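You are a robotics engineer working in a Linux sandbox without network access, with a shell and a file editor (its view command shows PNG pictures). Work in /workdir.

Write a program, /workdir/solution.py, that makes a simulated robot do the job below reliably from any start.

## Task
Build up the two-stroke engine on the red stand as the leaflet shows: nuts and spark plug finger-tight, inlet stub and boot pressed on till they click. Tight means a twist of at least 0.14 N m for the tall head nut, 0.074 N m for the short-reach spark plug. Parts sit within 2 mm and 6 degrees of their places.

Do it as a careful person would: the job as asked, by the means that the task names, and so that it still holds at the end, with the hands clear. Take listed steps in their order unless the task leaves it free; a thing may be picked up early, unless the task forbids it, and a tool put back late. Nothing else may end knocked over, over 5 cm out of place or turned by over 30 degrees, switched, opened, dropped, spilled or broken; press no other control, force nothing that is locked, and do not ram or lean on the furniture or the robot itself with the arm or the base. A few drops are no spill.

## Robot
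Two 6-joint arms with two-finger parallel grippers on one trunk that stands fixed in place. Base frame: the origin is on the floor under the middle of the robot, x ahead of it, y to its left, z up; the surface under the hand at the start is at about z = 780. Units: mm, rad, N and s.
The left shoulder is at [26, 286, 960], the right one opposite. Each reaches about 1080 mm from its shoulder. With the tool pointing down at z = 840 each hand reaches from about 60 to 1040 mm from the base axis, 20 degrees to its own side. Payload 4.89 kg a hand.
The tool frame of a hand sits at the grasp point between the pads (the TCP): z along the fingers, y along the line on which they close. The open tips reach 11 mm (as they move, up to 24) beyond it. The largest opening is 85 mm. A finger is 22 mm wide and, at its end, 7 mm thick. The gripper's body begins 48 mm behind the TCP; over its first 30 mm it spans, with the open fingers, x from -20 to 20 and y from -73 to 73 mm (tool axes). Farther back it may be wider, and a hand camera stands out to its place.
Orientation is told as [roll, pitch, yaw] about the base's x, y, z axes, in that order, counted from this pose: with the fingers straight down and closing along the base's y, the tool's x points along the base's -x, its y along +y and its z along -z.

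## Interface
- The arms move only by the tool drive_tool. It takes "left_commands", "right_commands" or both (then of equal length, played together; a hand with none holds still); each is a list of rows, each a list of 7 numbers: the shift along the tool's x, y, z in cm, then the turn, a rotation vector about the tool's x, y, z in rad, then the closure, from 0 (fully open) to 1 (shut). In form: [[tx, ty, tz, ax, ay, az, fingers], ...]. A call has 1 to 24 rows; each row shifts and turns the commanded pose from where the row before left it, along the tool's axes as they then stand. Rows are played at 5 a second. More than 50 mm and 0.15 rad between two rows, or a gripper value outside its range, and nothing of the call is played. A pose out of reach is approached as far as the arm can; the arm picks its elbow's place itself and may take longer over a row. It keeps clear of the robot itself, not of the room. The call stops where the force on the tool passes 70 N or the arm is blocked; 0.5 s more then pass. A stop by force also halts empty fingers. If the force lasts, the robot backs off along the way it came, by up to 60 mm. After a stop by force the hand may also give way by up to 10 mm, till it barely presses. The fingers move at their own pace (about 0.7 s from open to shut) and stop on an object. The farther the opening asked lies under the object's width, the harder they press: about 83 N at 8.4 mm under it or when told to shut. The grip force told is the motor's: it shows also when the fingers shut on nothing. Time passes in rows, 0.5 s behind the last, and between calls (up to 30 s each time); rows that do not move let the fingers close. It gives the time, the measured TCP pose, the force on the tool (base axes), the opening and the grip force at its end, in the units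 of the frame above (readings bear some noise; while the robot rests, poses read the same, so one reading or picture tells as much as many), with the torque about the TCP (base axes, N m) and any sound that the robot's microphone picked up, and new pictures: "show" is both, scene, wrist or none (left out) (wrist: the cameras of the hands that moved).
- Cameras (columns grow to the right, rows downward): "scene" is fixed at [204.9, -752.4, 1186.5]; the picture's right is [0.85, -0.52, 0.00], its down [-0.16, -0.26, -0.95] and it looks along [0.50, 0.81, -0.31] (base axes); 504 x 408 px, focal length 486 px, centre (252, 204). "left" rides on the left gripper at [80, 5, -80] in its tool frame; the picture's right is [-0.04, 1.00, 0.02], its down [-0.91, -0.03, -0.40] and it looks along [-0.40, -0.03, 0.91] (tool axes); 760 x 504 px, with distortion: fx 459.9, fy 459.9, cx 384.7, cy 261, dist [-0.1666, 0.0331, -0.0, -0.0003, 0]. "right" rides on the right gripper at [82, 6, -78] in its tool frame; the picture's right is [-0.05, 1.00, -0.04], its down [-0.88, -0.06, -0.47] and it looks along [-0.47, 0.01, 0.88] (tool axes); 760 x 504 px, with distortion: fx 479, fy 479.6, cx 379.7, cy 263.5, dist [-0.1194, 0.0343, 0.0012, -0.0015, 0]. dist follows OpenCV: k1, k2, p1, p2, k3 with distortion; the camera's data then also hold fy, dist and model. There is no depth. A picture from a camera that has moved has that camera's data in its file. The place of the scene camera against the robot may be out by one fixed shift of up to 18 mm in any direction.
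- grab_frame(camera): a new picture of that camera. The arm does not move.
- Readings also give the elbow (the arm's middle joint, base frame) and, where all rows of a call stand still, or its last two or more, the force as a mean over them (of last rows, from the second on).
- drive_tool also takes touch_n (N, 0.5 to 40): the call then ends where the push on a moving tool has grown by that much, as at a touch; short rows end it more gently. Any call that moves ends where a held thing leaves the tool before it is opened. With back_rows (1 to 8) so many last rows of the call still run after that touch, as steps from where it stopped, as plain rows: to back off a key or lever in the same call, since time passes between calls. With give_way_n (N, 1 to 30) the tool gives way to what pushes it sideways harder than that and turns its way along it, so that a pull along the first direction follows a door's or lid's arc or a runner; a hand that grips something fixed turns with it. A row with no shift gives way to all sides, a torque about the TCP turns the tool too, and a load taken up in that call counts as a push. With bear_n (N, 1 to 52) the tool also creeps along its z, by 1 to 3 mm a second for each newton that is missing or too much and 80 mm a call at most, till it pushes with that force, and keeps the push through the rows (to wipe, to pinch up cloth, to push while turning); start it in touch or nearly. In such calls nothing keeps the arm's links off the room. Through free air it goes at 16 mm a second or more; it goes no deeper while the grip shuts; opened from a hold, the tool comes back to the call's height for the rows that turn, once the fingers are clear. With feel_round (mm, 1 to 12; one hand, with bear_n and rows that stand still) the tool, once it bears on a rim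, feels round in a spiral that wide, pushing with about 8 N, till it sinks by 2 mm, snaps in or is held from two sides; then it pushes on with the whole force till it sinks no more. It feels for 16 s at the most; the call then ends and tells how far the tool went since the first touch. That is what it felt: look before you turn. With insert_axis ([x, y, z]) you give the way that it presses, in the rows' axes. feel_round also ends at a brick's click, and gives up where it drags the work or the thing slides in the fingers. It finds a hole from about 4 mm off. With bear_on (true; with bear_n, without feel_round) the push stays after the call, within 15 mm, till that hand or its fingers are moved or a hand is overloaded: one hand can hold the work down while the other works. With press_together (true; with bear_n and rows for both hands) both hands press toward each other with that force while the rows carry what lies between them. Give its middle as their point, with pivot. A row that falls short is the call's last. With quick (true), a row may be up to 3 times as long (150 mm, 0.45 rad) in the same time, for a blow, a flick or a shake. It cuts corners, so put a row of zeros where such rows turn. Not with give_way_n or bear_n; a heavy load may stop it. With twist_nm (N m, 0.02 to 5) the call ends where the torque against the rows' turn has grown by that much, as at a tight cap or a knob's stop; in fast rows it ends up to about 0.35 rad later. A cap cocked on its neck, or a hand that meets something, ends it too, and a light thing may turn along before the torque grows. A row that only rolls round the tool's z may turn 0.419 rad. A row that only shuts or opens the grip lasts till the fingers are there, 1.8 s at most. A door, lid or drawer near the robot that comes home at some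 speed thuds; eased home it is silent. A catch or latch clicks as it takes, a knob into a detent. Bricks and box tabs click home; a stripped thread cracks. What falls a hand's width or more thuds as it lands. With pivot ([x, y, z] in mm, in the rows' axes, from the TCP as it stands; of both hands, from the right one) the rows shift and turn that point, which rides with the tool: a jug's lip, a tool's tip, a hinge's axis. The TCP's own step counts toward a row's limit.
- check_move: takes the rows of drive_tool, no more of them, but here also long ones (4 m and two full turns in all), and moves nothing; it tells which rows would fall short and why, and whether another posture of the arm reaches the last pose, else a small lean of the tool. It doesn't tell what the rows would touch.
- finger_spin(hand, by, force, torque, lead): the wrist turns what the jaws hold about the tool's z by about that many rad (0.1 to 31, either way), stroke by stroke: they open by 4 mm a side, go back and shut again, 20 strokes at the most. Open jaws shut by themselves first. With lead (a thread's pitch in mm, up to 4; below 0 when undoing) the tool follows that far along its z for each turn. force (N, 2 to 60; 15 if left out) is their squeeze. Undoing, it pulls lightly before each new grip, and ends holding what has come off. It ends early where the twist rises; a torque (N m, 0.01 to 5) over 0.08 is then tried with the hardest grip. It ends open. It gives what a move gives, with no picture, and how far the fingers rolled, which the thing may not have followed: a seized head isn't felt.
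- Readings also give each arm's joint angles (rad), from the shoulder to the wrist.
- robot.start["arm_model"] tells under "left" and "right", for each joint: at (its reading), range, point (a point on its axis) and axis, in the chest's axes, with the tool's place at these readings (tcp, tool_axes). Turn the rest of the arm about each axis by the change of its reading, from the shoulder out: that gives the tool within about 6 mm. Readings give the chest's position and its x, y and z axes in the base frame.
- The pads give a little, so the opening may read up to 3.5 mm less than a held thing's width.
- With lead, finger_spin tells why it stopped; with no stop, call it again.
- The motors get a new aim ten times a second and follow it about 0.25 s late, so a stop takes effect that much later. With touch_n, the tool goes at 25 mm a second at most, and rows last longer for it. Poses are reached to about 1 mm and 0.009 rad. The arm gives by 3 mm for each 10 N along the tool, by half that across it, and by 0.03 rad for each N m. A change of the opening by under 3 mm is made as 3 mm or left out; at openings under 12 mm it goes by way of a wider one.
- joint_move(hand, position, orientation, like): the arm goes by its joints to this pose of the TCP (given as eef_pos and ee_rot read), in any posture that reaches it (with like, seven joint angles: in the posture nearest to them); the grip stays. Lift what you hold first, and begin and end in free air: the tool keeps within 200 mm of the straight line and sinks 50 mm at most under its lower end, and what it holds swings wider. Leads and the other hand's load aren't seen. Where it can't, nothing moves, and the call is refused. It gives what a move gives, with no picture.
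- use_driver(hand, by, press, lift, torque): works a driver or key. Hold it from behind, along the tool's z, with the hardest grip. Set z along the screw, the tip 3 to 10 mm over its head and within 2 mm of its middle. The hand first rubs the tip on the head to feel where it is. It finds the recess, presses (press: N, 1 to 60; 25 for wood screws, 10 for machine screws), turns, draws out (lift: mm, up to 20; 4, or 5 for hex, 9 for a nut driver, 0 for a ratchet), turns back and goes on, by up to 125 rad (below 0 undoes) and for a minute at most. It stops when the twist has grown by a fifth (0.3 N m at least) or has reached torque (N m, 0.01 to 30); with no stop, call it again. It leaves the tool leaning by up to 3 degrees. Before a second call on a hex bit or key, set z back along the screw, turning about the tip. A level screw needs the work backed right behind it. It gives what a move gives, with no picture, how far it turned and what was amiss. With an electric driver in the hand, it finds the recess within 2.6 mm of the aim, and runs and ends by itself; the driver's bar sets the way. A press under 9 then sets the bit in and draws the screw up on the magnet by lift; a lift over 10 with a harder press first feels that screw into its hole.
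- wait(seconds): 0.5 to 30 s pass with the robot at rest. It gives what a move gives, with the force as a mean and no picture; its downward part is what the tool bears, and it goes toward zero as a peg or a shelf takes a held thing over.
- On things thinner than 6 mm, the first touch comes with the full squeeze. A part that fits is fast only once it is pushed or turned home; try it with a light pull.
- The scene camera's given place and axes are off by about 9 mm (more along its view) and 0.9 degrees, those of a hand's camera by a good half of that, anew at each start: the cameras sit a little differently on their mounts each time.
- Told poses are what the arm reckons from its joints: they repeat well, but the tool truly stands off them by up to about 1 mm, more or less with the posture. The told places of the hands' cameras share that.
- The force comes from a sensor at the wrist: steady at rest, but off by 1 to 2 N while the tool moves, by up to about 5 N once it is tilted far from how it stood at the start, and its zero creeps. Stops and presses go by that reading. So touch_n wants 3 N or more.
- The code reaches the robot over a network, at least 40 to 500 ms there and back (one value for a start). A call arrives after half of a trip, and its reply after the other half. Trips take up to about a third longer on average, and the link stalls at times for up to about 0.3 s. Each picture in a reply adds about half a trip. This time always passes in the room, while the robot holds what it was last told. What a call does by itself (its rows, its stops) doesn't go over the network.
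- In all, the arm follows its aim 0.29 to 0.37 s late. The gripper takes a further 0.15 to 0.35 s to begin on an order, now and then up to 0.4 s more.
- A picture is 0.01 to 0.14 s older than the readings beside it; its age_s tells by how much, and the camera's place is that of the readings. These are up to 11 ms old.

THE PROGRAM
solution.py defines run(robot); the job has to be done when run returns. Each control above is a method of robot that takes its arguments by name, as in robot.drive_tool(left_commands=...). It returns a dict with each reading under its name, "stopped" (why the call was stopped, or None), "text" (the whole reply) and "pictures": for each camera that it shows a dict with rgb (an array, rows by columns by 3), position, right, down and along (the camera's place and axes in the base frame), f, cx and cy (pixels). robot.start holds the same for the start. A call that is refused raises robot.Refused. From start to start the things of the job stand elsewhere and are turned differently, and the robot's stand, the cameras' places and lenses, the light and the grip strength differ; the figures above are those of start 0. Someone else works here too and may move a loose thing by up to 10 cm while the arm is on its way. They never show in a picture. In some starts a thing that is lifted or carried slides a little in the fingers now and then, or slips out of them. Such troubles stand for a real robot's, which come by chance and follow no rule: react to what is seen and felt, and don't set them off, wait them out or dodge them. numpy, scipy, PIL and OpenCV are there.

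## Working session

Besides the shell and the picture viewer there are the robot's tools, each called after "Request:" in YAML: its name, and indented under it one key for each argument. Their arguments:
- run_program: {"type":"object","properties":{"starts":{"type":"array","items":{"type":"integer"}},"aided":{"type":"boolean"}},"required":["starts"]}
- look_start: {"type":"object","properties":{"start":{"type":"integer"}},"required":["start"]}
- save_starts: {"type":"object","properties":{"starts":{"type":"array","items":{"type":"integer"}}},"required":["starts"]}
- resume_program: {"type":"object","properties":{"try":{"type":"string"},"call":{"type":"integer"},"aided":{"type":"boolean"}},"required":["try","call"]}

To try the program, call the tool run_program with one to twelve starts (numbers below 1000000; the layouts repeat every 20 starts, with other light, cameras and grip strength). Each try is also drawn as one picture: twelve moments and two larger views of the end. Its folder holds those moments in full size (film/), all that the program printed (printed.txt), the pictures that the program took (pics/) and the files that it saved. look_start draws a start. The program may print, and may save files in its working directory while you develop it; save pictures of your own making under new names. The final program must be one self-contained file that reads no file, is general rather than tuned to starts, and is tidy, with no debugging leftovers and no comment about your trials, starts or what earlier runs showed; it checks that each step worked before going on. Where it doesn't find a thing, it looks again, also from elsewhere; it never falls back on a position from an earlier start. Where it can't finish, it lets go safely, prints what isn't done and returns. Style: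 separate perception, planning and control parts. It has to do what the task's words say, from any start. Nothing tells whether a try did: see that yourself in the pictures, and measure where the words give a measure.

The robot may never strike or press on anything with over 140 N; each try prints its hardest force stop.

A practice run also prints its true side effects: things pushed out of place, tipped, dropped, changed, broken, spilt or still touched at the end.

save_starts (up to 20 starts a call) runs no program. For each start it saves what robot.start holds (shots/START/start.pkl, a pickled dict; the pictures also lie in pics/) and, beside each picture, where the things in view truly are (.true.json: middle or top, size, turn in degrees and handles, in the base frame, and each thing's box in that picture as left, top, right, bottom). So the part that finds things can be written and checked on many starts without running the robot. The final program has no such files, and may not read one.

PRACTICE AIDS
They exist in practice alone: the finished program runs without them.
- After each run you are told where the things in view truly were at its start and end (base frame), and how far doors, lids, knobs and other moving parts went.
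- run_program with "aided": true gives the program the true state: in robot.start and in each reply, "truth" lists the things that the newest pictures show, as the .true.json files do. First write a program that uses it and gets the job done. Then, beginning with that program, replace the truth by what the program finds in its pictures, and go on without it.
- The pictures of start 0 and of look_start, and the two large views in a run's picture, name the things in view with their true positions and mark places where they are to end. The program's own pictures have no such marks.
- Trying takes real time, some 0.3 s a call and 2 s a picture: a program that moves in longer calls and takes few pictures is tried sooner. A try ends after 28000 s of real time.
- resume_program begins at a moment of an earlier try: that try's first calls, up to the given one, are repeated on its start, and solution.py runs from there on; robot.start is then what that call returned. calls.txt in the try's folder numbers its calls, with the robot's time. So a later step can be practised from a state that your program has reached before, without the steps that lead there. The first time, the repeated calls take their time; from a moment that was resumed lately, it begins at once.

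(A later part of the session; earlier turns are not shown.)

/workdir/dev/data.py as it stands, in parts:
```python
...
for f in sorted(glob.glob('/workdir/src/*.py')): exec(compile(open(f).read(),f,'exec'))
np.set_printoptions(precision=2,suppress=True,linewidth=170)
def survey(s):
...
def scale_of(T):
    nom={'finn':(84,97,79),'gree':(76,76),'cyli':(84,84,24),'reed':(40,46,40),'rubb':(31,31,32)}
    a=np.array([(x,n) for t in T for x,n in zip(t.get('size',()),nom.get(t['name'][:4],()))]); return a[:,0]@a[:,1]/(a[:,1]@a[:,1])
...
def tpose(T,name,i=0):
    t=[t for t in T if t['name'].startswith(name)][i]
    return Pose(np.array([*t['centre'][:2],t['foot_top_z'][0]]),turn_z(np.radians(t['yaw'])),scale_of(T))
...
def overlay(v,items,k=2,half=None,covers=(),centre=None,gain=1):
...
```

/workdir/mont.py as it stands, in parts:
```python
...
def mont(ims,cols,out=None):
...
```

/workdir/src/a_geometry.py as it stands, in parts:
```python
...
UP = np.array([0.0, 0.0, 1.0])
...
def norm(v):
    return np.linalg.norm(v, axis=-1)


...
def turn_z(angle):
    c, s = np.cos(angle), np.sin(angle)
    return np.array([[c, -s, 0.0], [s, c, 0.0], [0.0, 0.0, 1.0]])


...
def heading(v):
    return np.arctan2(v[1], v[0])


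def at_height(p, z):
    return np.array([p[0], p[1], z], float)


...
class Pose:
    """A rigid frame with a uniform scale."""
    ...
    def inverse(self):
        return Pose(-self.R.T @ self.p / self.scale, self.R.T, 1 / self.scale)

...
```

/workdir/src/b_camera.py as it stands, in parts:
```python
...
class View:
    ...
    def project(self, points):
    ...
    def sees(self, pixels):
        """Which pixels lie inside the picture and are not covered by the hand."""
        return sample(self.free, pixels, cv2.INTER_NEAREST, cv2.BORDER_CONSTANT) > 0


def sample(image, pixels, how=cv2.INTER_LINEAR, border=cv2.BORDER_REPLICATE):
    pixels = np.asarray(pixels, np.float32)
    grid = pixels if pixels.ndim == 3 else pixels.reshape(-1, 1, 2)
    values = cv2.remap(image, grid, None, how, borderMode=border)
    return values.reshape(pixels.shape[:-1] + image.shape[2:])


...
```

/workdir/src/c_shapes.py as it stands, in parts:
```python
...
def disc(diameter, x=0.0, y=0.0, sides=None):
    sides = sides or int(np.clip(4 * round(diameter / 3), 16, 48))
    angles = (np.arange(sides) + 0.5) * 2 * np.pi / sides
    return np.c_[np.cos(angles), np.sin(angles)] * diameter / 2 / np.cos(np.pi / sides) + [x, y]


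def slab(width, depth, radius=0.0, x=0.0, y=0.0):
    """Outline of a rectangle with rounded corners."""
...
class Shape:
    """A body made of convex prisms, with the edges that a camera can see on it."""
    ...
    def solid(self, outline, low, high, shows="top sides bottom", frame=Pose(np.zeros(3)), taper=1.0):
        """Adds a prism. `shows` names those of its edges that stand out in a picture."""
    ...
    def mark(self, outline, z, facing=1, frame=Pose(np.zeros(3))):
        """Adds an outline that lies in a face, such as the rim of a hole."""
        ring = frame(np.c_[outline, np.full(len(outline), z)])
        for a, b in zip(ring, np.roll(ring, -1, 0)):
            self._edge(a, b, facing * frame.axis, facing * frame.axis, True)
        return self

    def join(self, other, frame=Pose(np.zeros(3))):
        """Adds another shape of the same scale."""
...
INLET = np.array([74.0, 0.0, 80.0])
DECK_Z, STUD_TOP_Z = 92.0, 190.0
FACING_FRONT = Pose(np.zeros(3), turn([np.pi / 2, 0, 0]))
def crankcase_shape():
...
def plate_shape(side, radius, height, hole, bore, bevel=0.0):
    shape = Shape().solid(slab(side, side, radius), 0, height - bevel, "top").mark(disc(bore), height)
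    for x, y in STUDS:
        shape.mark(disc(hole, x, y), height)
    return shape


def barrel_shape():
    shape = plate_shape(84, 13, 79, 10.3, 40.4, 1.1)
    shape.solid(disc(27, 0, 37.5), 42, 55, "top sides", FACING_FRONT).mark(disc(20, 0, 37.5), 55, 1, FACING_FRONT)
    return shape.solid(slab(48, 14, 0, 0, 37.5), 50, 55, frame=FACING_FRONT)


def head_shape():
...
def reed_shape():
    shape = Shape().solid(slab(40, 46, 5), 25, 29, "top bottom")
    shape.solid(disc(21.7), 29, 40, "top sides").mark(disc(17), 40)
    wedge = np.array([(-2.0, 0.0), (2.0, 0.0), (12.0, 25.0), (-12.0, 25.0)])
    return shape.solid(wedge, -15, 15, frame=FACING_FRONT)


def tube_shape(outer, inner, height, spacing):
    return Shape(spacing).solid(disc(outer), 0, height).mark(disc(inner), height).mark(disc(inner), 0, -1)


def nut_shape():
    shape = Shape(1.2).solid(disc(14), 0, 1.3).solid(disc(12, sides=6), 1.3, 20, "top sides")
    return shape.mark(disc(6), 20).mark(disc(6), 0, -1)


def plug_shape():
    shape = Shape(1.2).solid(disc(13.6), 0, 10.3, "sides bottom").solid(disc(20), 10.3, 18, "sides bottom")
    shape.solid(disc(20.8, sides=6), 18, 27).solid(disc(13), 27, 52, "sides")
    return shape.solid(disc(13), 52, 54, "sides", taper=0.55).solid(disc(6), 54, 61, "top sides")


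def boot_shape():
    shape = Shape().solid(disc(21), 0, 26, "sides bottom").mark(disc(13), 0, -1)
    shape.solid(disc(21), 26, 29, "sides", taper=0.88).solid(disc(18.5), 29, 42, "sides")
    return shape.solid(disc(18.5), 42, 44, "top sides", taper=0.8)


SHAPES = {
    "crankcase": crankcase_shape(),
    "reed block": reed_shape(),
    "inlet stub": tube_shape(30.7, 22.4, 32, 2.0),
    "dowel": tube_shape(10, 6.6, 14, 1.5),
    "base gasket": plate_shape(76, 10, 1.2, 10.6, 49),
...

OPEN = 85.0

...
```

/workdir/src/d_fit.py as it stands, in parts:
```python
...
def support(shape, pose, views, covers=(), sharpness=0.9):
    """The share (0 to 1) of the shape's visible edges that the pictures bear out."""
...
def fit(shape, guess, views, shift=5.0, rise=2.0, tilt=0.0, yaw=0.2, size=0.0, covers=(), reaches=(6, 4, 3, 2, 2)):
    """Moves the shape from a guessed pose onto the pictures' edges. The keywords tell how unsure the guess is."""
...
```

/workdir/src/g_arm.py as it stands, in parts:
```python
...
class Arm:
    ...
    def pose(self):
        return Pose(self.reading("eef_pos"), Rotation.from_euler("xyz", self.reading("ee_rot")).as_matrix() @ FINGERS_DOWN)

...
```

View /workdir/start0/pics/000_scene.png

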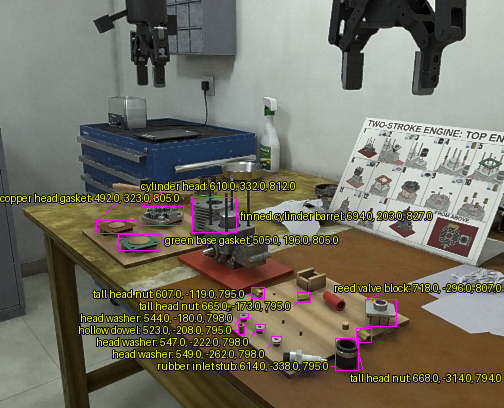

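```bash
cd /workdir && ls runs/ && ls runs/008_start0/pics | grep png && cat runs/008_start0/printed.txt | head -60 && cat mont.py && cat dev/e1.py dev/t4.py | head -60
```

```text
003_start0
004_start0
005_start0
005_start1
005_start2
005_start3
006_start10
006_start11
006_start12
006_start13
006_start14
006_start15
006_start4
006_start5
006_start6
006_start7
006_start8
006_start9
007_start16
007_start17
007_start18
007_start19
008_start0
009_start0
010_start0
011_start0
012_start0
013_start0
014_start0
015_start0
016_start0
017_start0
018_start0
000_left.png
000_right.png
000_scene.png
003_right.png
006_right.png
008_right.png
011_right.png
013_right.png
016_right.png
018_right.png
020_right.png
042_left.png
044_left.png
047_left.png
049_left.png
052_left.png
054_left.png
056_left.png
059_left.png
cal R [-2.1361107270183055, 2.8756876199765897, -7.142780119609207] [0.0016675062024495428, -0.0007109020096692447, -0.004117616318392493] 0.3170354190899607 782.7783948971422
engine R [639.26  26.46 783.04] yaw -76.04 tilt 0.00 s 0.9274
0.21996399697177602
a 28.3 [560.2, -300.8, 1000.9] [-0.002, -0.002, 0.002] F [-0.5, 0.5, 0.0] T [-0.08, -0.06, 0.01] w 85.3 0.0 None
x-0.3 29.2 [560.3, -300.5, 1000.8] [-0.003, -0.002, 0.002] F [-0.5, 0.9, 0.5] T [-0.12, -0.07, 0.02] w 85.3 0.0 None
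x-0.3 30.1 [560.3, -300.5, 1000.8] [-0.003, -0.002, 0.002] F [-0.4, 0.6, 0.4] T [-0.09, -0.04, 0.01] w 85.3 0.0 None
x-0.3 31.0 [559.3, -299.9, 1001.0] [-0.003, -0.002, 0.004] F [-0.6, 0.8, 0.2] T [-0.12, -0.07, 0.01] w 85.3 0.1 None
x-0.3 32.0 [559.4, -300.0, 1001.0] [-0.003, -0.002, 0.004] F [-0.5, 0.3, 0.4] T [-0.05, -0.06, 0.01] w 85.3 0.0 None
y+0.3 32.9 [559.4, -300.0, 1001.0] [-0.003, -0.002, 0.004] F [-0.3, 0.6, 0.4] T [-0.09, -0.03, 0.01] w 85.3 0.1 None
y+0.3 33.8 [559.4, -300.0, 1001.0] [-0.003, -0.002, 0.004] F [-0.5, 0.5, 0.3] T [-0.08, -0.05, 0.01] w 85.3 0.1 None
y+0.3 34.7 [559.4, -300.0, 1001.0] [-0.003, -0.002, 0.004] F [-0.3, 0.4, 0.2] T [-0.06, -0.03, 0.01] w 85.3 0.1 None
y+0.3 35.6 [559.0, -299.0, 1000.6] [-0.003, -0.002, 0.002] F [-0.4, -0.1, 0.4] T [0.0, -0.04, 0.02] w 85.3 0.0 None
y-1 36.5 [559.4, -300.3, 1000.8] [-0.003, -0.002, 0.004] F [-0.6, 0.0, 0.2] T [0.01, -0.07, 0.02] w 85.3 0.0 None
y-1 37.5 [558.9, -301.1, 1000.6] [-0.003, -0.002, 0.004] F [0.0, 0.1, 0.4] T [-0.01, 0.02, 0.01] w 85.3 0.1 None
y-1 38.4 [559.1, -302.2, 1000.6] [-0.003, -0.002, 0.002] F [0.0, 0.3, 0.1] T [-0.03, 0.01, 0.01] w 85.3 0.0 None
z-.5 39.3 [559.1, -302.1, 1000.6] [-0.003, -0.002, 0.004] F [0.0, 0.2, 0.0] T [-0.02, 0.01, 0.01] w 85.3 0.1 None
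z-.5 40.2 [558.9, -302.2, 999.6] [-0.003, -0.002, 0.004] F [0.2, 0.3, 0.4] T [-0.03, 0.05, 0.01] w 85.3 0.1 None
z-.5 41.1 [558.9, -302.2, 999.6] [-0.003, -0.002, 0.004] F [-0.3, 0.4, 0.2] T [-0.05, -0.02, 0.01] w 85.3 0.1 None
still 42.4 [559.0, -302.2, 999.6] [-0.003, -0.002, 0.004] F [-0.1, 0.1, 0.2] T [-0.01, 0.0, 0.0] w 85.3 0.1 None
cal L [3.4973709441818213, -7.4580491118749075, 10.053030710338223] [0.006437710888624254, 0.002906037513713502, 0.005641509294436832] 0.31746818000710414 780.188228231078
engine L [640.48  27.56 778.95] yaw -77.01 tilt 0.00 s 0.9519
0.15746002191457317
import sys,cv2,numpy as np
def mont(ims,cols,out=None):
    h=max(i.shape[0] for i in ims);w=max(i.shape[1] for i in ims)
    rows=(len(ims)+cols-1)//cols
    M=np.zeros((rows*h,cols*w,3),np.uint8)
    for k,i in enumerate(ims):
        if i.ndim==2:i=np.dstack([i]*3)
        M[k//cols*h:k//cols*h+i.shape[0],k%cols*w:k%cols*w+i.shape[1]]=i
    if out: cv2.imwrite(out,M)
    return M
if __name__=='__main__':
    mont([cv2.imread(f) for f in sys.argv[3:]],int(sys.argv[2]),sys.argv[1])
def run(robot):
    import time
    L=H(robot,'left');R=H(robot,'right')
    r=R.go([600,-300,1200],down(0)); print(r['text']); print(r.keys()); R.show()
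    R.snap(); print(R.fr.keys()); print(R.fr['text']); print(R.fr.get('truth'))
    L.go([450,350,1150],down(0)); L.show()
    tilt=lambda a: rv([0,-a,0])
    for y in (60,-50,-170):
        R.look([1060,y,890],tilt(0.5)@down(0),260); R.show()
    R.look([1060,-50,890],tilt(0.5)@down(0),400); R.show()
    R.go([600,-300,1150],down(0))
    for yaw in (0,0.8,1.6):
        R.look([640,0,870],down(yaw),250); R.show()
        print(R.fr.get('truth'))
    R.go([600,-400,1150],down(0))
    for t in ([694,203,850],[610,332,820],[505,196,805],[492,323,805]):
        L.look(t,down(0),190); L.show()
    L.look([694,203,830],down(-1.2)@rv([0,-0.5,0]),220); L.show()
    L.look([610,332,820],down(-1.2)@rv([0,-0.5,0]),220); L.show()
    L.go([450,350,1150],down(0)); L.show()
from data import *
ims=[]
g,c=np.array([505,195.6,780.]),np.array([492,323,780.])
F=Pose(g,turn_z(heading(g-c)),.945)
V=[v for v in loadrun('010_start0',CAL0)+loadrun('011_start0',CAL0) if v.side=='left']
for tag in ('loc head','held head','held head gasket'):
    for v in [v for v in V if v.tag==tag][:2 if tag=='loc head' else 1]: ims.append(label(rect(v,F,24,-210,80,-70,220,1.3,20),tag))
for s in (0,3,7,12):
    st=pickle.load(open(f'/workdir/shots/{s}/start.pkl','rb')); v=View(st['pictures']['scene'],Mount())
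    side=min(('left','right'),key=lambda k:norm(np.array(st[k+'_eef_pos'])-v.pose.p)+1e4*(not v.sees(v.project(np.array([st['pictures'][k]['position']])+[0,0,30]))[0]))
    cam=View(st['pictures'][side],Mount()).pose; d=norm(cam.p-v.pose.p); k=d/v.focal[0]*1.3
    im=overlay(v,[],k,188,centre=cam.p,gain=1.8); cv2.circle(im,(188,188),39,(0,255,0)); ims.append(im)
mont(ims,4,'/workdir/v/a.png')
```

```bash
cd /workdir/dev && python3 -c "
from data import *
V,T=survey(4)
for v in V: print(v.side,v.tag,v.pose.p,v.pose.axis,v.focal)
for t in T: print(t)
"
```

```text
left over [ 244.64  191.09 1271.96] [ 0.66  0.05 -0.75] [478.7 478.4]
right over [ 252.25 -209.8  1279.16] [ 0.65 -0.05 -0.76] [416.  416.6]
right board [ 467.25 -289.   1116.16] [ 0.65 -0.05 -0.76] [416.  416.6]
right board [ 672.94 -201.02 1163.57] [ 0.02 -0.4  -0.92] [416.  416.6]
right board [ 347.12 -290.39  992.72] [ 0.92 -0.05 -0.39] [416.  416.6]
right board [ 602.91 -290.19 1170.13] [ 0.31 -0.05 -0.95] [416.  416.6]
right board [ 635.74 -411.41 1161.29] [ 0.12  0.39 -0.91] [416.  416.6]
right engine [ 550.27 -233.79 1013.85] [ 0.55  0.76 -0.35] [416.  416.6]
right engine [ 542.56  -11.79 1120.18] [ 0.65 -0.05 -0.75] [416.  416.6]
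right reed [ 609.76 -353.9   951.77] [ 0.65 -0.05 -0.76] [416.  416.6]
right rubber [ 604.16 -291.99  947.07] [ 0.65 -0.04 -0.76] [416.  416.6]
right hollow [ 682.25 -328.3   938.36] [ 0.65 -0.05 -0.76] [416.  416.6]
right hollow [ 692.86 -200.6   937.98] [ 0.65 -0.05 -0.76] [416.  416.6]
right tall [ 556.75 -243.1   939.16] [ 0.65 -0.05 -0.76] [416.  416.6]
right tall [ 556.96 -301.7   937.57] [ 0.65 -0.05 -0.76] [416.  416.6]
right tall [ 471.05 -382.1   939.65] [ 0.65 -0.05 -0.76] [416.  416.6]
right tall [ 644.95 -408.89  938.66] [ 0.65 -0.05 -0.76] [416.  416.6]
left board [ 540.24  241.39 1091.34] [ 0.66  0.05 -0.75] [478.7 478.4]
left board [ 724.91  157.06 1135.28] [ 0.02  0.41 -0.91] [478.7 478.4]
left board [437.19 242.39 981.62] [ 0.92  0.05 -0.39] [478.7 478.4]
left board [ 698.26  348.42 1134.37] [ 0.12 -0.39 -0.91] [478.7 478.4]
left engine [ 553.85  182.26 1012.31] [ 0.55 -0.76 -0.34] [478.7 478.4]
left engine [ 540.06  -37.32 1117.87] [ 0.66  0.05 -0.75] [478.7 478.4]
left engine [ 646.52  -37.12 1161.07] [ 0.31  0.05 -0.95] [478.7 478.4]
{'name': 'reed valve block', 'centre': [701.0, -363.0, 810.0], 'size': [42.0, 48.0, 42.0], 'yaw': 145.0, 'tilt': 0, 'foot_top_z': [790.0, 831.0]}
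{'name': 'green base gasket', 'centre': [654.0, 208.0, 804.0], 'size': [79.0, 79.0, 1.0], 'yaw': -100.0, 'tilt': 0, 'foot_top_z': [803.0, 804.0]}
{'name': 'finned cylinder barrel', 'centre': [767.0, 167.0, 830.0], 'size': [88.0, 101.0, 82.0], 'yaw': 107.0, 'tilt': 0, 'foot_top_z': [789.0, 871.0]}
{'name': 'copper head gasket', 'centre': [674.0, 336.0, 803.0], 'size': [79.0, 79.0, 1.0], 'yaw': -90.0, 'tilt': 0, 'foot_top_z': [803.0, 804.0]}
{'name': 'cylinder head', 'centre': [817.0, 312.0, 811.0], 'size': [88.0, 88.0, 25.0], 'yaw': -100.0, 'tilt': 0, 'foot_top_z': [799.0, 824.0]}
{'name': 'hollow dowel', 'centre': [773.0, -337.0, 797.0], 'size': [10.0, 10.0, 15.0], 'yaw': -58.0, 'tilt': 0, 'foot_top_z': [790.0, 804.0]}
{'name': 'head washer', 'centre': [581.0, -205.0, 800.0], 'size': [16.0, 16.0, 2.0], 'yaw': -93.0, 'tilt': 0, 'foot_top_z': [799.0, 801.0]}
{'name': 'hollow dowel', 'centre': [784.0, -209.0, 797.0], 'size': [10.0, 10.0, 15.0], 'yaw': -154.0, 'tilt': 0, 'foot_top_z': [790.0, 804.0]}
{'name': 'head washer', 'centre': [575.0, -250.0, 800.0], 'size': [16.0, 16.0, 2.0], 'yaw': -76.0, 'tilt': 0, 'foot_top_z': [799.0, 801.0]}
{'name': 'head washer', 'centre': [569.0, -295.0, 800.0], 'size': [16.0, 16.0, 2.0], 'yaw': -110.0, 'tilt': 0, 'foot_top_z': [799.0, 801.0]}
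{'name': 'head washer', 'centre': [563.0, -341.0, 800.0], 'size': [16.0, 16.0, 2.0], 'yaw': 98.0, 'tilt': 0, 'foot_top_z': [799.0, 801.0]}
{'name': 'rubber inlet stub', 'centre': [695.0, -300.0, 806.0], 'size': [32.0, 32.0, 33.0], 'yaw': -88.0, 'tilt': 0, 'foot_top_z': [790.0, 823.0]}
{'name': 'tall head nut', 'centre': [648.0, -252.0, 797.0], 'size': [15.0, 15.0, 21.0], 'yaw': 17.0, 'tilt': 90, 'foot_top_z': [789.0, 804.0]}
{'name': 'tall head nut', 'centre': [648.0, -310.0, 797.0], 'size': [15.0, 15.0, 21.0], 'yaw': -3.0, 'tilt': 90, 'foot_top_z': [789.0, 804.0]}
{'name': 'tall head nut', 'centre': [562.0, -391.0, 797.0], 'size': [15.0, 15.0, 21.0], 'yaw': -45.0, 'tilt': 90, 'foot_top_z': [789.0, 804.0]}
{'name': 'tall head nut', 'centre': [736.0, -417.0, 797.0], 'size': [15.0, 15.0, 21.0], 'yaw': 126.0, 'tilt': 90, 'foot_top_z': [789.0, 804.0]}
```

```bash
cd /workdir
cd dev && python3 -c "
from data import *
V,T=survey(4); V2,T2=survey(9)
mont([V[1].rgb[:,:,::-1],V[5].rgb[:,:,::-1],V2[5].rgb[:,:,::-1],V[18].rgb[:,:,::-1]],2,'/workdir/v/a.png')
"
```

```text
(no output)
```

View /workdir/v/a.png

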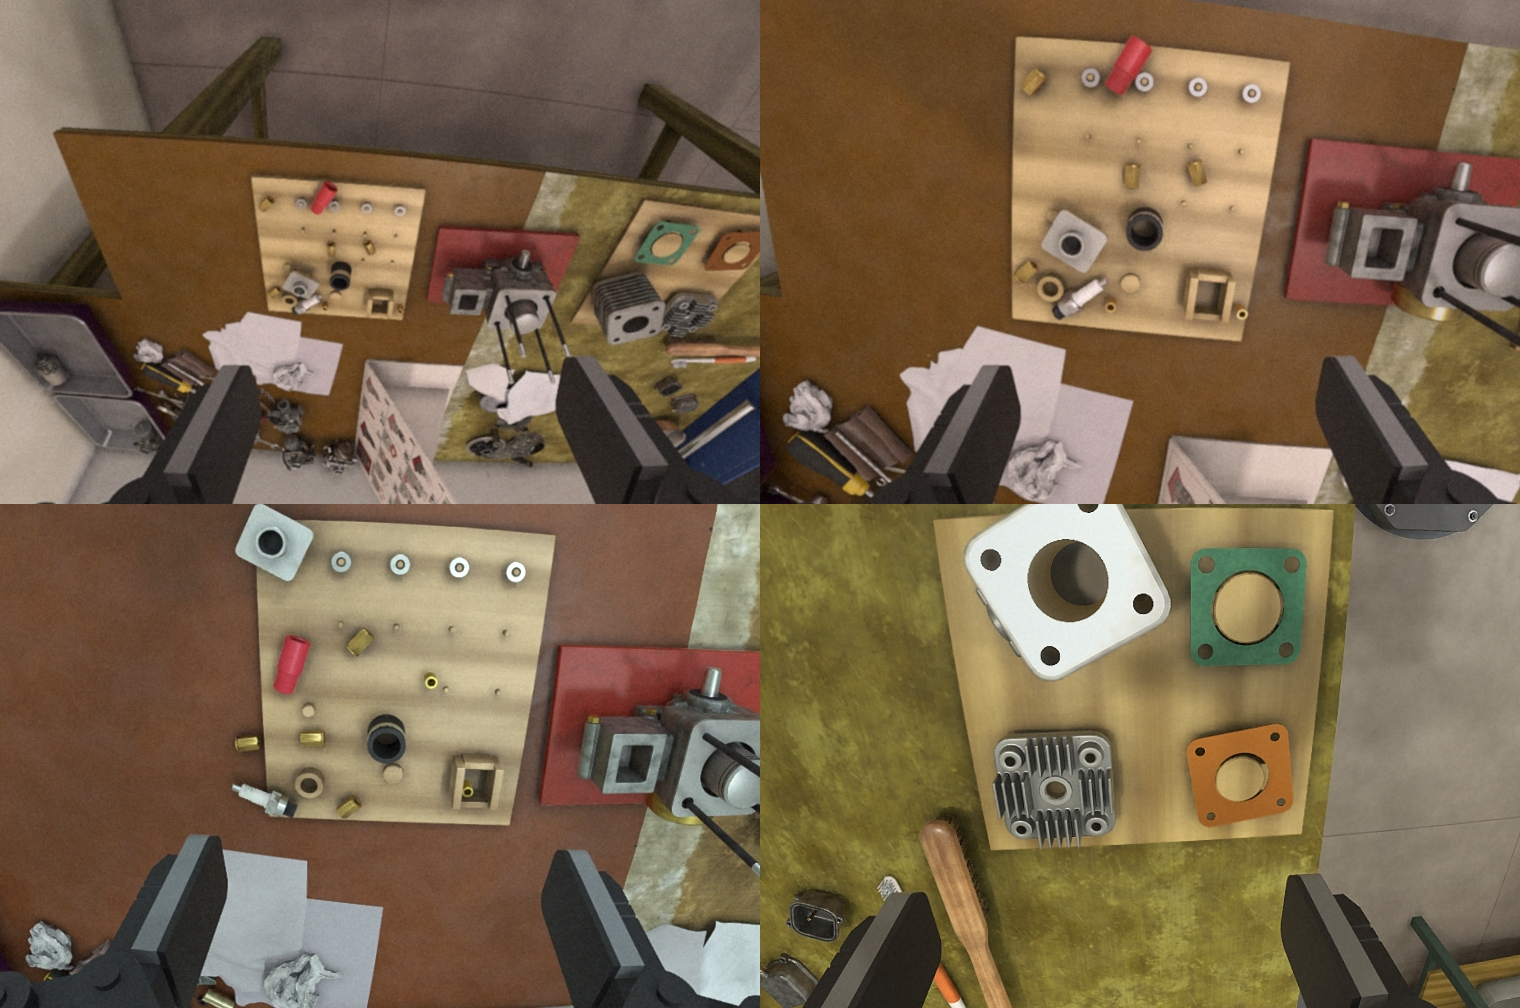

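```bash
cd /workdir/dev && cat > t5.py <<'E'
from data import *
rows=[];tints={}
def tint(shape,pose,views):
    c=shape.skin.mean(0); P=pose(c+(shape.skin-c)*0.8); out=[]
    for v in views:
        px=v.project(P); k=v.sees(px)
        if k.mean()>0.9: out.append(np.median(sample(v.rgb,px[k]).astype(float),0))
    if not out: return None
    r,g,b=np.median(out,0); s=(r+g+b)/3+10
    return (r-g)/s,((r+g)/2-b)/s,s
N={'reed':'reed block','gree':'base gasket','finn':'barrel','copp':'head gasket','cyli':'head','holl':'dowel','head':'washer','rubb':'inlet stub','tall':'nut'}
for s in range(20):
    V,T=survey(s); sc=scale_of(T)
    f=lambda n:[t['foot_top_z'][0] for t in T if t['name'].startswith(n)]
    print(s,round(sc,3),'barrel',f('finn'),'gask',f('gree'),f('copp'),'head',f('cyli'),'wash',f('head w')[:1],'dow',f('holl'),'stub',f('rubb'),'reed',f('reed'),'nut',f('tall'))
    for t in T:
        k=N.get(t['name'][:4])
        if not k or 'size' not in t: continue
        side='left' if t['centre'][1]>90 else 'right'
        sh=SHAPES[k]; p=Pose(np.array([*t['centre'][:2],t['foot_top_z'][0]]),turn_z(np.radians(t['yaw'])),sc)
        if k=='nut': sh=SHAPES['dowel']
        x=tint(sh,p,[v for v in V if v.side==side and v.tag=='board'])
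        if x: tints.setdefault(k,[]).append(x)
for k,x in tints.items(): x=np.array(x); print(k,x.mean(0),x.min(0),x.max(0))
E
python3 t5.py
```

```text
0 0.944 barrel [790.0] gask [804.0] [805.0] head [800.0] wash [797.0] dow [788.0, 788.0] stub [780.0] reed [788.0] nut [785.0, 785.0, 785.0, 785.0]
1 0.941 barrel [793.0] gask [806.0] [806.0] head [802.0] wash [801.0] dow [792.0] stub [792.0] reed [792.0] nut [784.0, 792.0, 784.0, 792.0]
2 1.069 barrel [795.0] gask [808.0] [809.0] head [805.0] wash [805.0] dow [796.0, 796.0] stub [796.0] reed [796.0] nut [796.0, 796.0, 796.0, 796.0]
3 0.941 barrel [781.0] gask [794.0] [794.0] head [790.0] wash [789.0] dow [781.0, 781.0] stub [781.0] reed [772.0] nut [777.0, 771.0, 777.0, 777.0]
4 1.043 barrel [789.0] gask [803.0] [803.0] head [799.0] wash [799.0] dow [790.0, 790.0] stub [790.0] reed [790.0] nut [789.0, 789.0, 789.0, 789.0]
5 0.939 barrel [796.0] gask [811.0] [811.0] head [806.0] wash [803.0] dow [795.0, 795.0] stub [795.0] reed [795.0] nut [786.0, 785.0, 786.0]
6 0.941 barrel [786.0] gask [801.0] [801.0] head [796.0] wash [] dow [785.0] stub [785.0] reed [783.0] nut [785.0, 785.0]
7 0.975 barrel [793.0] gask [806.0] [806.0] head [802.0] wash [802.0] dow [793.0, 793.0] stub [793.0] reed [784.0] nut [793.0, 793.0, 793.0, 793.0]
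8 1.0 barrel [781.0] gask [795.0] [795.0] head [791.0] wash [790.0] dow [772.0, 781.0] stub [781.0] reed [781.0] nut [777.0, 777.0, 777.0, 777.0]
9 0.975 barrel [788.0] gask [802.0] [803.0] head [798.0] wash [796.0] dow [787.0, 787.0] stub [787.0] reed [787.0] nut [787.0, 787.0, 787.0, 778.0]
10 1.056 barrel [786.0] gask [800.0] [800.0] head [796.0] wash [796.0] dow [787.0] stub [787.0] reed [770.0] nut [783.0, 783.0, 783.0, 783.0]
11 0.961 barrel [793.0] gask [807.0] [807.0] head [803.0] wash [801.0] dow [784.0, 792.0] stub [792.0] reed [791.0] nut [789.0, 789.0, 789.0, 789.0]
12 0.945 barrel [791.0] gask [805.0] [805.0] head [801.0] wash [799.0] dow [790.0, 790.0] stub [790.0] reed [790.0] nut [787.0, 787.0, 782.0, 789.0]
13 0.927 barrel [782.0] gask [797.0] [797.0] head [793.0] wash [] dow [] stub [781.0] reed [783.0] nut [769.0, 772.0, 778.0, 773.0]
14 0.957 barrel [798.0] gask [813.0] [813.0] head [808.0] wash [] dow [797.0, 797.0] stub [797.0] reed [797.0] nut [796.0, 797.0, 797.0, 797.0]
15 0.988 barrel [795.0] gask [808.0] [808.0] head [804.0] wash [804.0] dow [795.0, 795.0] stub [795.0] reed [795.0] nut [795.0, 795.0, 795.0, 795.0]
16 1.021 barrel [792.0] gask [806.0] [806.0] head [802.0] wash [802.0] dow [793.0, 793.0] stub [793.0] reed [793.0] nut [793.0, 793.0, 793.0, 793.0]
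17 1.024 barrel [782.0] gask [797.0] [797.0] head [793.0] wash [791.0] dow [782.0, 782.0] stub [782.0] reed [784.0] nut [782.0, 782.0, 782.0, 782.0]
18 1.002 barrel [780.0] gask [797.0] [797.0] head [792.0] wash [791.0] dow [781.0, 781.0] stub [781.0] reed [781.0] nut [781.0, 781.0, 781.0, 781.0]
19 0.975 barrel [793.0] gask [806.0] [806.0] head [803.0] wash [802.0] dow [793.0, 793.0] stub [793.0] reed [793.0] nut [793.0, 793.0, 793.0, 793.0]
reed block [  0.01   0.05 179.13] [ -0.09  -0.09 115.67] [  0.1    0.14 221.33]
base gasket [ -0.38   0.11 112.07] [-0.53 -0.01 81.67] [ -0.26   0.21 137.83]
barrel [  0.03   0.09 106.76] [-0.09 -0.03 55.67] [  0.18   0.22 157.17]
head gasket [  0.55   0.62 130.07] [ 0.33  0.36 98.  ] [  0.83   0.8  171.67]
head [  0.01   0.05 106.61] [-0.12 -0.07 74.  ] [  0.11   0.15 134.5 ]
dowel [  0.28   0.64 103.03] [ 0.07  0.36 82.  ] [  0.52   0.86 125.67]
washer [  0.01   0.05 207.53] [ -0.09  -0.1  136.33] [  0.13   0.2  250.  ]
inlet stub [ 0.07  0.13 54.67] [-0.04  0.02 39.5 ] [ 0.18  0.3  70.5 ]
nut [  0.17   0.6  135.54] [ 0.    0.37 86.33] [  0.42   0.84 190.83]
```

```bash
cd /workdir/dev && cat > t5.py <<'E'
from data import *
ims=[]
for s in (0,2,7,9,15):
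    V,T=survey(s); p=tpose(T,'rubb'); v=[v for v in V if v.tag=='rubber'][0]
    p=fit(SHAPES['inlet stub'],p,[w for w in V if w.side=='right' and w.tag in('rubber','board')])
    a0=heading(p.inverse()(v.pose.p))
    A,Z=np.meshgrid(np.linspace(-1.2,1.2,200)+a0,np.arange(36,-4,-0.2))
    im=sample(v.rgb,v.project(p(np.dstack([15.35*np.cos(A),15.35*np.sin(A),Z]))),cv2.INTER_CUBIC)[:,:,::-1].copy(); im=cv2.convertScaleAbs(im,alpha=1.8)
    for z in range(0,36,5): cv2.line(im,(0,(36-z)*5),(10 if z%10 else 20,(36-z)*5),(0,255,0))
    ims.append(im)
for s in (0,2,7,9,15):
    V,T=survey(s); p=tpose(T,'rubb'); v=[v for v in V if v.tag=='rubber'][0]
    ims.append(overlay(v,[],1.6,100,centre=p([0,0,16]),gain=1.6))
mont(ims,5,'/workdir/v/a.png')
E
python3 t5.py
```

```text
(no output)
```

View /workdir/v/a.png

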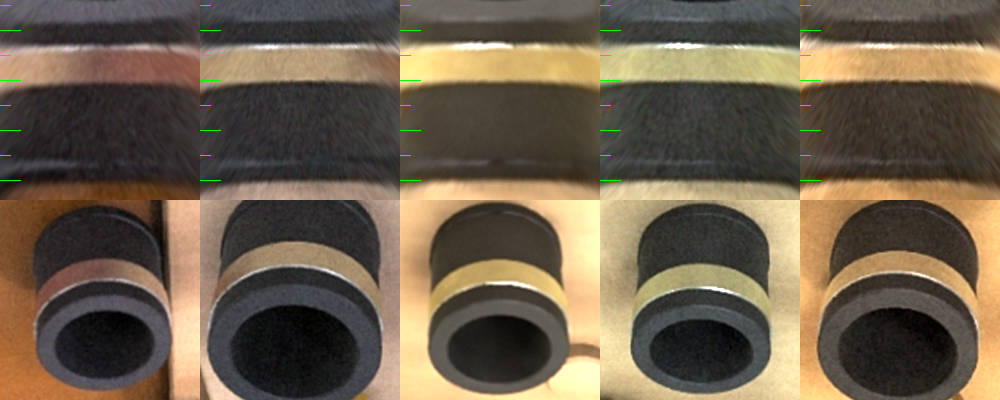

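```bash
cd /workdir && python3 - <<'E'
s=open('src/c_shapes.py').read()
a=s.index('SHAPES = {'); b=s.index('OPEN = 85.0')
new='''def stub_shape():
    return tube_shape(30, 22.4, 32, 2.0).solid(disc(31), 0, 3, "bottom").solid(disc(30.8), 20, 27, "top bottom")


def tray_shape():
    """The board for the small parts, with its pegs and nests. The origin is amid the washers' posts."""
    shape = Shape(3.0, 120).solid(slab(227, 257, 0, 18.5, 97.5), 0, BOARD_Z, "top")
    for x in (-66, -22, 22, 66):
        shape.solid(disc(9, x, 0), BOARD_Z, 18, "").solid(disc(5, x, 47), BOARD_Z, 14, "top")
    for diameter, x, y, top in [(5, -66, 97, 14), (5, -22, 97, 14), (12, 93, 119, 21), (19, 18, 176, 14)]:
        shape.solid(disc(diameter, x, y), BOARD_Z, top, "top")
    shape.solid(disc(27, 93, 188), BOARD_Z, 24, "top").mark(disc(15, 93, 188), 24)
    for side in (-1, 1):
        shape.solid(slab(42, 8, 0, -55, 181 + side * 21), BOARD_Z, 35, "")
        shape.solid(slab(7, 34, 0, -55 + side * 17.5, 181), BOARD_Z, 35, "")
    return shape.mark(slab(42, 50, 0, -55, 181), 35).mark(slab(28, 34, 0, -55, 181), 35)


def rack_shape():
    """The board for the large parts. The origin is under the base gasket, and x points away from the head gasket."""
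    shape = Shape(3.0, 120).solid(slab(260, 283, 0, -70, 76.5), 0, BOARD_Z, "top")
    return shape.solid(slab(28, 78), BOARD_Z, 24, "").solid(slab(24, 78, 0, -135), BOARD_Z, 24, "")


@dataclass(eq=False)
class Kind:
    """What the things of one sort look like, and how they may be found."""
    name: str
    shape: Shape
    tint: tuple                 # redness and yellowness
    step: float                 # how finely it has to be searched for
    folds: int = 0              # into how many like sectors it parts round its axis; 0 if it is round
    tilts: tuple = (0,)         # degrees from upright at which it can rest
    perches: tuple = (0,)       # heights over the ground at which it rests
    twists: tuple = ()          # degrees round its axis that leave it looking nearly the same
    two_ended: bool = False     # whether it looks nearly the same end for end

    @cached_property
    def height(self):
        return self.shape.skin[:, 2].max()

    @cached_property
    def radius(self):
        return norm(self.shape.skin[:, :2]).max()

    @property
    def middle(self):
        return UP * self.height / 2


GREY, BRASS, WOOD = (0.02, 0.06), (0.2, 0.62), (0.2, 0.42)
CRANKCASE = Kind("crankcase", crankcase_shape(), (0.1, 0.1), 9, 1)
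TRAY = Kind("tray", tray_shape(), WOOD, 9, 1)
RACK = Kind("rack", rack_shape(), WOOD, 9, 1)
REED = Kind("reed block", reed_shape(), GREY, 5, 2, (0, 72, 115), twists=(90,))
STUB = Kind("inlet stub", stub_shape(), (0.07, 0.13), 4, 0, (0, 90), two_ended=True)
DOWEL = Kind("dowel", tube_shape(10, 6.6, 14, 1.5), BRASS, 2.5, 0, (0, 90))
BASE_GASKET = Kind("base gasket", plate_shape(76, 10, 1.2, 10.6, 49), (-0.38, 0.11), 6, 4, perches=(15,))
BARREL = Kind("barrel", barrel_shape(), GREY, 6, 1, twists=(90, 180, 270))
HEAD_GASKET = Kind("head gasket", plate_shape(76, 10, 0.8, 7, 41.5), (0.55, 0.62), 6, 4, perches=(15,))
HEAD = Kind("head", head_shape(), GREY, 5, 2, perches=(11,), twists=(90,))
WASHER = Kind("washer", Shape(1.2).solid(disc(15), 0, 1.6, "top").mark(disc(6.8), 1.6), GREY, 3, perches=(0, 9))
NUT = Kind("nut", nut_shape(), BRASS, 3, 0, (0, 93), twists=(30,), two_ended=True)
PLUG = Kind("spark plug", plug_shape(), GREY, 4, 0, (0, 90), twists=(30,), two_ended=True)
BOOT = Kind("boot", boot_shape(), (1.2, 0.45), 4, 0, (0, 90), two_ended=True)


@dataclass(eq=False)
class Thing:
    kind: Kind
    pose: Pose
    score: float = 0.0          # how well the pictures bear it out

    @property
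    def middle(self):
        return self.pose(self.kind.middle)


'''
s=s[:a]+new+s[b:]
s=s.replace("DECK_Z, STUD_TOP_Z = 92.0, 190.0","BOARD_Z, DECK_Z, STUD_TOP_Z = 9.0, 92.0, 190.0")
open('src/c_shapes.py','w').write(s)
s=open('dev/data.py').read()
s=s.replace("np.set_printoptions","KINDS={k.name:k for k in list(globals().values()) if isinstance(k,Kind)}; SHAPES={n:k.shape for n,k in KINDS.items()}\nnp.set_printoptions",1)
open('dev/data.py','w').write(s)
E
cd dev && cat > t5.py <<'E'
from data import *
ims=[]
for s in (2,9,10):
    V,T=survey(s); sc=scale_of(T); W=np.array([t['centre'] for t in T if t['name'].startswith('head w')]); W=W[np.argsort(-W[:,1])]
    z=[t['foot_top_z'][0] for t in T if t['name'].startswith('rubb')][0]-9*sc
    g=Pose(at_height(W.mean(0),z),turn_z(heading(W[-1]-W[0])),sc); B=[v for v in V if v.side=='right' and v.tag!='over']
    f=fit(TRAY.shape,g,B,size=0.02,reaches=(9,6,4,3,2,2)); print(s,len(W),sc,g.p,f.p,f.scale,support(TRAY.shape,f,B))
    for c,v in (([-55,181,25],V[4]),([-55,181,25],V[6]),([55,170,15],V[4]),([-44,60,10],V[4])):
        ims.append(overlay(v,[(TRAY.shape,f)],3*norm(f(c)-v.pose.p)/v.focal[0],170,centre=f(c)))
mont(ims,4,'/workdir/v/a.png')
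E
python3 t5.py
```

```text
2 4 1.069221087959726 [ 401.   -295.    786.38] [ 401.42 -294.78  786.13] 1.080151319661187 0.46674703327906414
9 3 0.9754579779051881 [355.   -93.67 778.22] [356.06 -92.84 778.27] 0.9869414785470868 0.23156045589086377
10 4 1.0555691511676688 [ 455.5 -181.   777.5] [ 455.44 -180.56  776.34] 1.0642606567667965 0.37843604281953724
```

View /workdir/v/a.png

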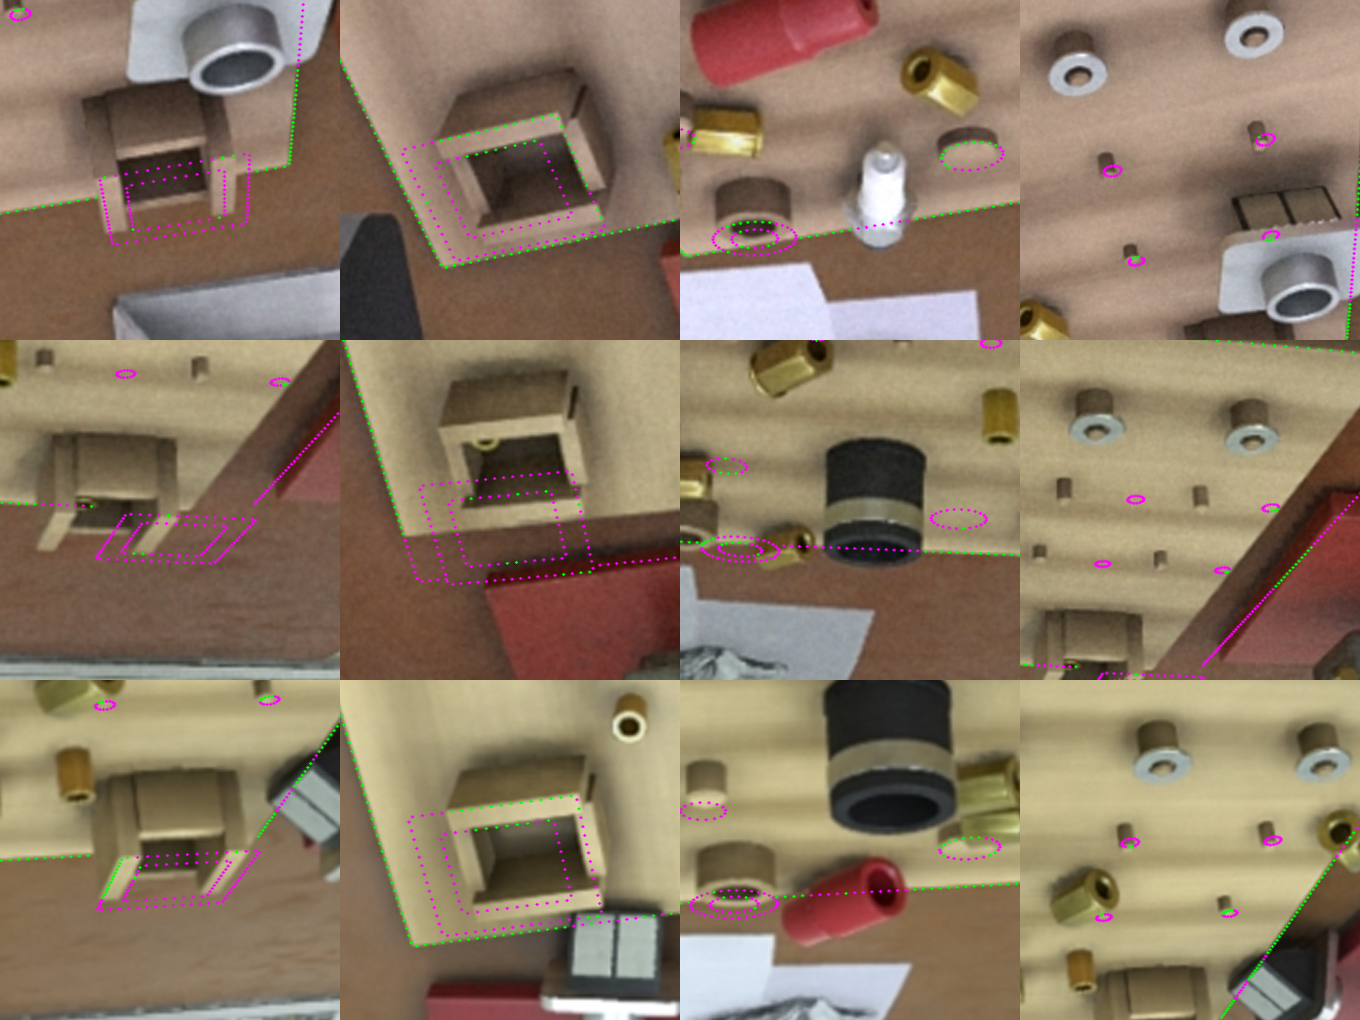

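```bash
cd /workdir/dev && cat > t5.py <<'E'
from data import *
D=[]
for s in (0,2,4,7,10,15,16,17,18):
    V,T=survey(s); sc=scale_of(T); W=np.array([t['centre'] for t in T if t['name'].startswith('head w')]); W=W[np.argsort(-W[:,1])]
    if len(W)<4: continue
    z=max(t['foot_top_z'][0] for t in T if t['name'].startswith(('rubb','holl')))-9*sc
    g=Pose(at_height(W.mean(0),z),turn_z(heading(W[-1]-W[0])),sc); B=[v for v in V if v.side=='right' and v.tag not in('over','engine')]
    sh=Shape(3).solid(slab(229,260,0,18.5,98.5),0,9,'top')
    for x in (-66,-22,22,66): sh.join(WASHER.shape,Pose(np.array([x,0,18.])))
    f=fit(sh,g,B,reaches=(6,4,3,2,2)); D.append((f,B[:9])); print(s,f.p-g.p)
def opt(name,build,x,steps=(2,1,.5)):
    x=np.array(x,float)
    for st in steps:
        def sc(x):
            sh=build(*x); return np.mean([support(sh,f,B,sharpness=1.2) for f,B in D])
        best=sc(x)
        for it in range(3):
            ch=0
            for i in range(len(x)):
                for d in (st,-st):
                    y=x.copy(); y[i]+=d; v=sc(y)
                    if v>best: best,x,ch=v,y,1; break
            if not ch: break
    print(name,x,round(best,2),flush=True)
opt('board',lambda a,b,c,d:Shape(6).solid(slab(b-a,d-c,0,(a+b)/2,(c+d)/2),0,9,'top'),[-96,133,-31,228])
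cyl=lambda d,x,y,t:Shape(1.5).solid(disc(d,x,y),9,t,'top sides bottom')
opt('peg',cyl,[4,-66,47,15]);opt('dpeg',cyl,[4,-66,97,15]);opt('boot',cyl,[11,94,119,20]);opt('disc',cyl,[19,18,176,14]);opt('ring',cyl,[25,94,188,20]);opt('post',lambda d:cyl(d,22,0,18),[11])
def box(x,y,a,w,l,h,b,h2):
    sh=Shape(2)
    for k in (-1,1): sh.solid(slab(w,l,0,x+k*a,y),9,h,'top sides').solid(slab(2*a-w,w,0,x,y+k*b),9,h2,'top')
    return sh
opt('box',box,[-52,180,16,6,46,34,20,28])
E
time python3 t5.py
```

```text
0 [ 0.84 -0.36  0.4 ]
2 [-0.6  -0.18  0.21]
4 [ 0.36  0.07 -0.82]
7 [ 0.52 -0.55  0.16]
10 [-0.95  0.28 -1.05]
15 [1.41 0.35 0.79]
16 [ 0.58 -1.49  0.44]
17 [ 0.6   0.43 -0.37]
18 [1.34 0.55 1.37]
board [-96.  133.  -30.5 228.5] 0.76
peg [  4.5 -65.5  47.5  16.5] 0.46
dpeg [  4.  -65.5  97.   15. ] 0.39
boot [ 10.   92.  119.   18.5] 0.51
disc [ 18.   18.5 177.   14. ] 0.53
ring [ 24.5  92.5 187.   21.5] 0.6
post [14.5] 0.52
box [-53.5 177.5  16.5   6.5  39.5  35.5  19.   28.5] 0.63
real	0m40.327s
user	0m25.694s
sys	0m0.994s
```

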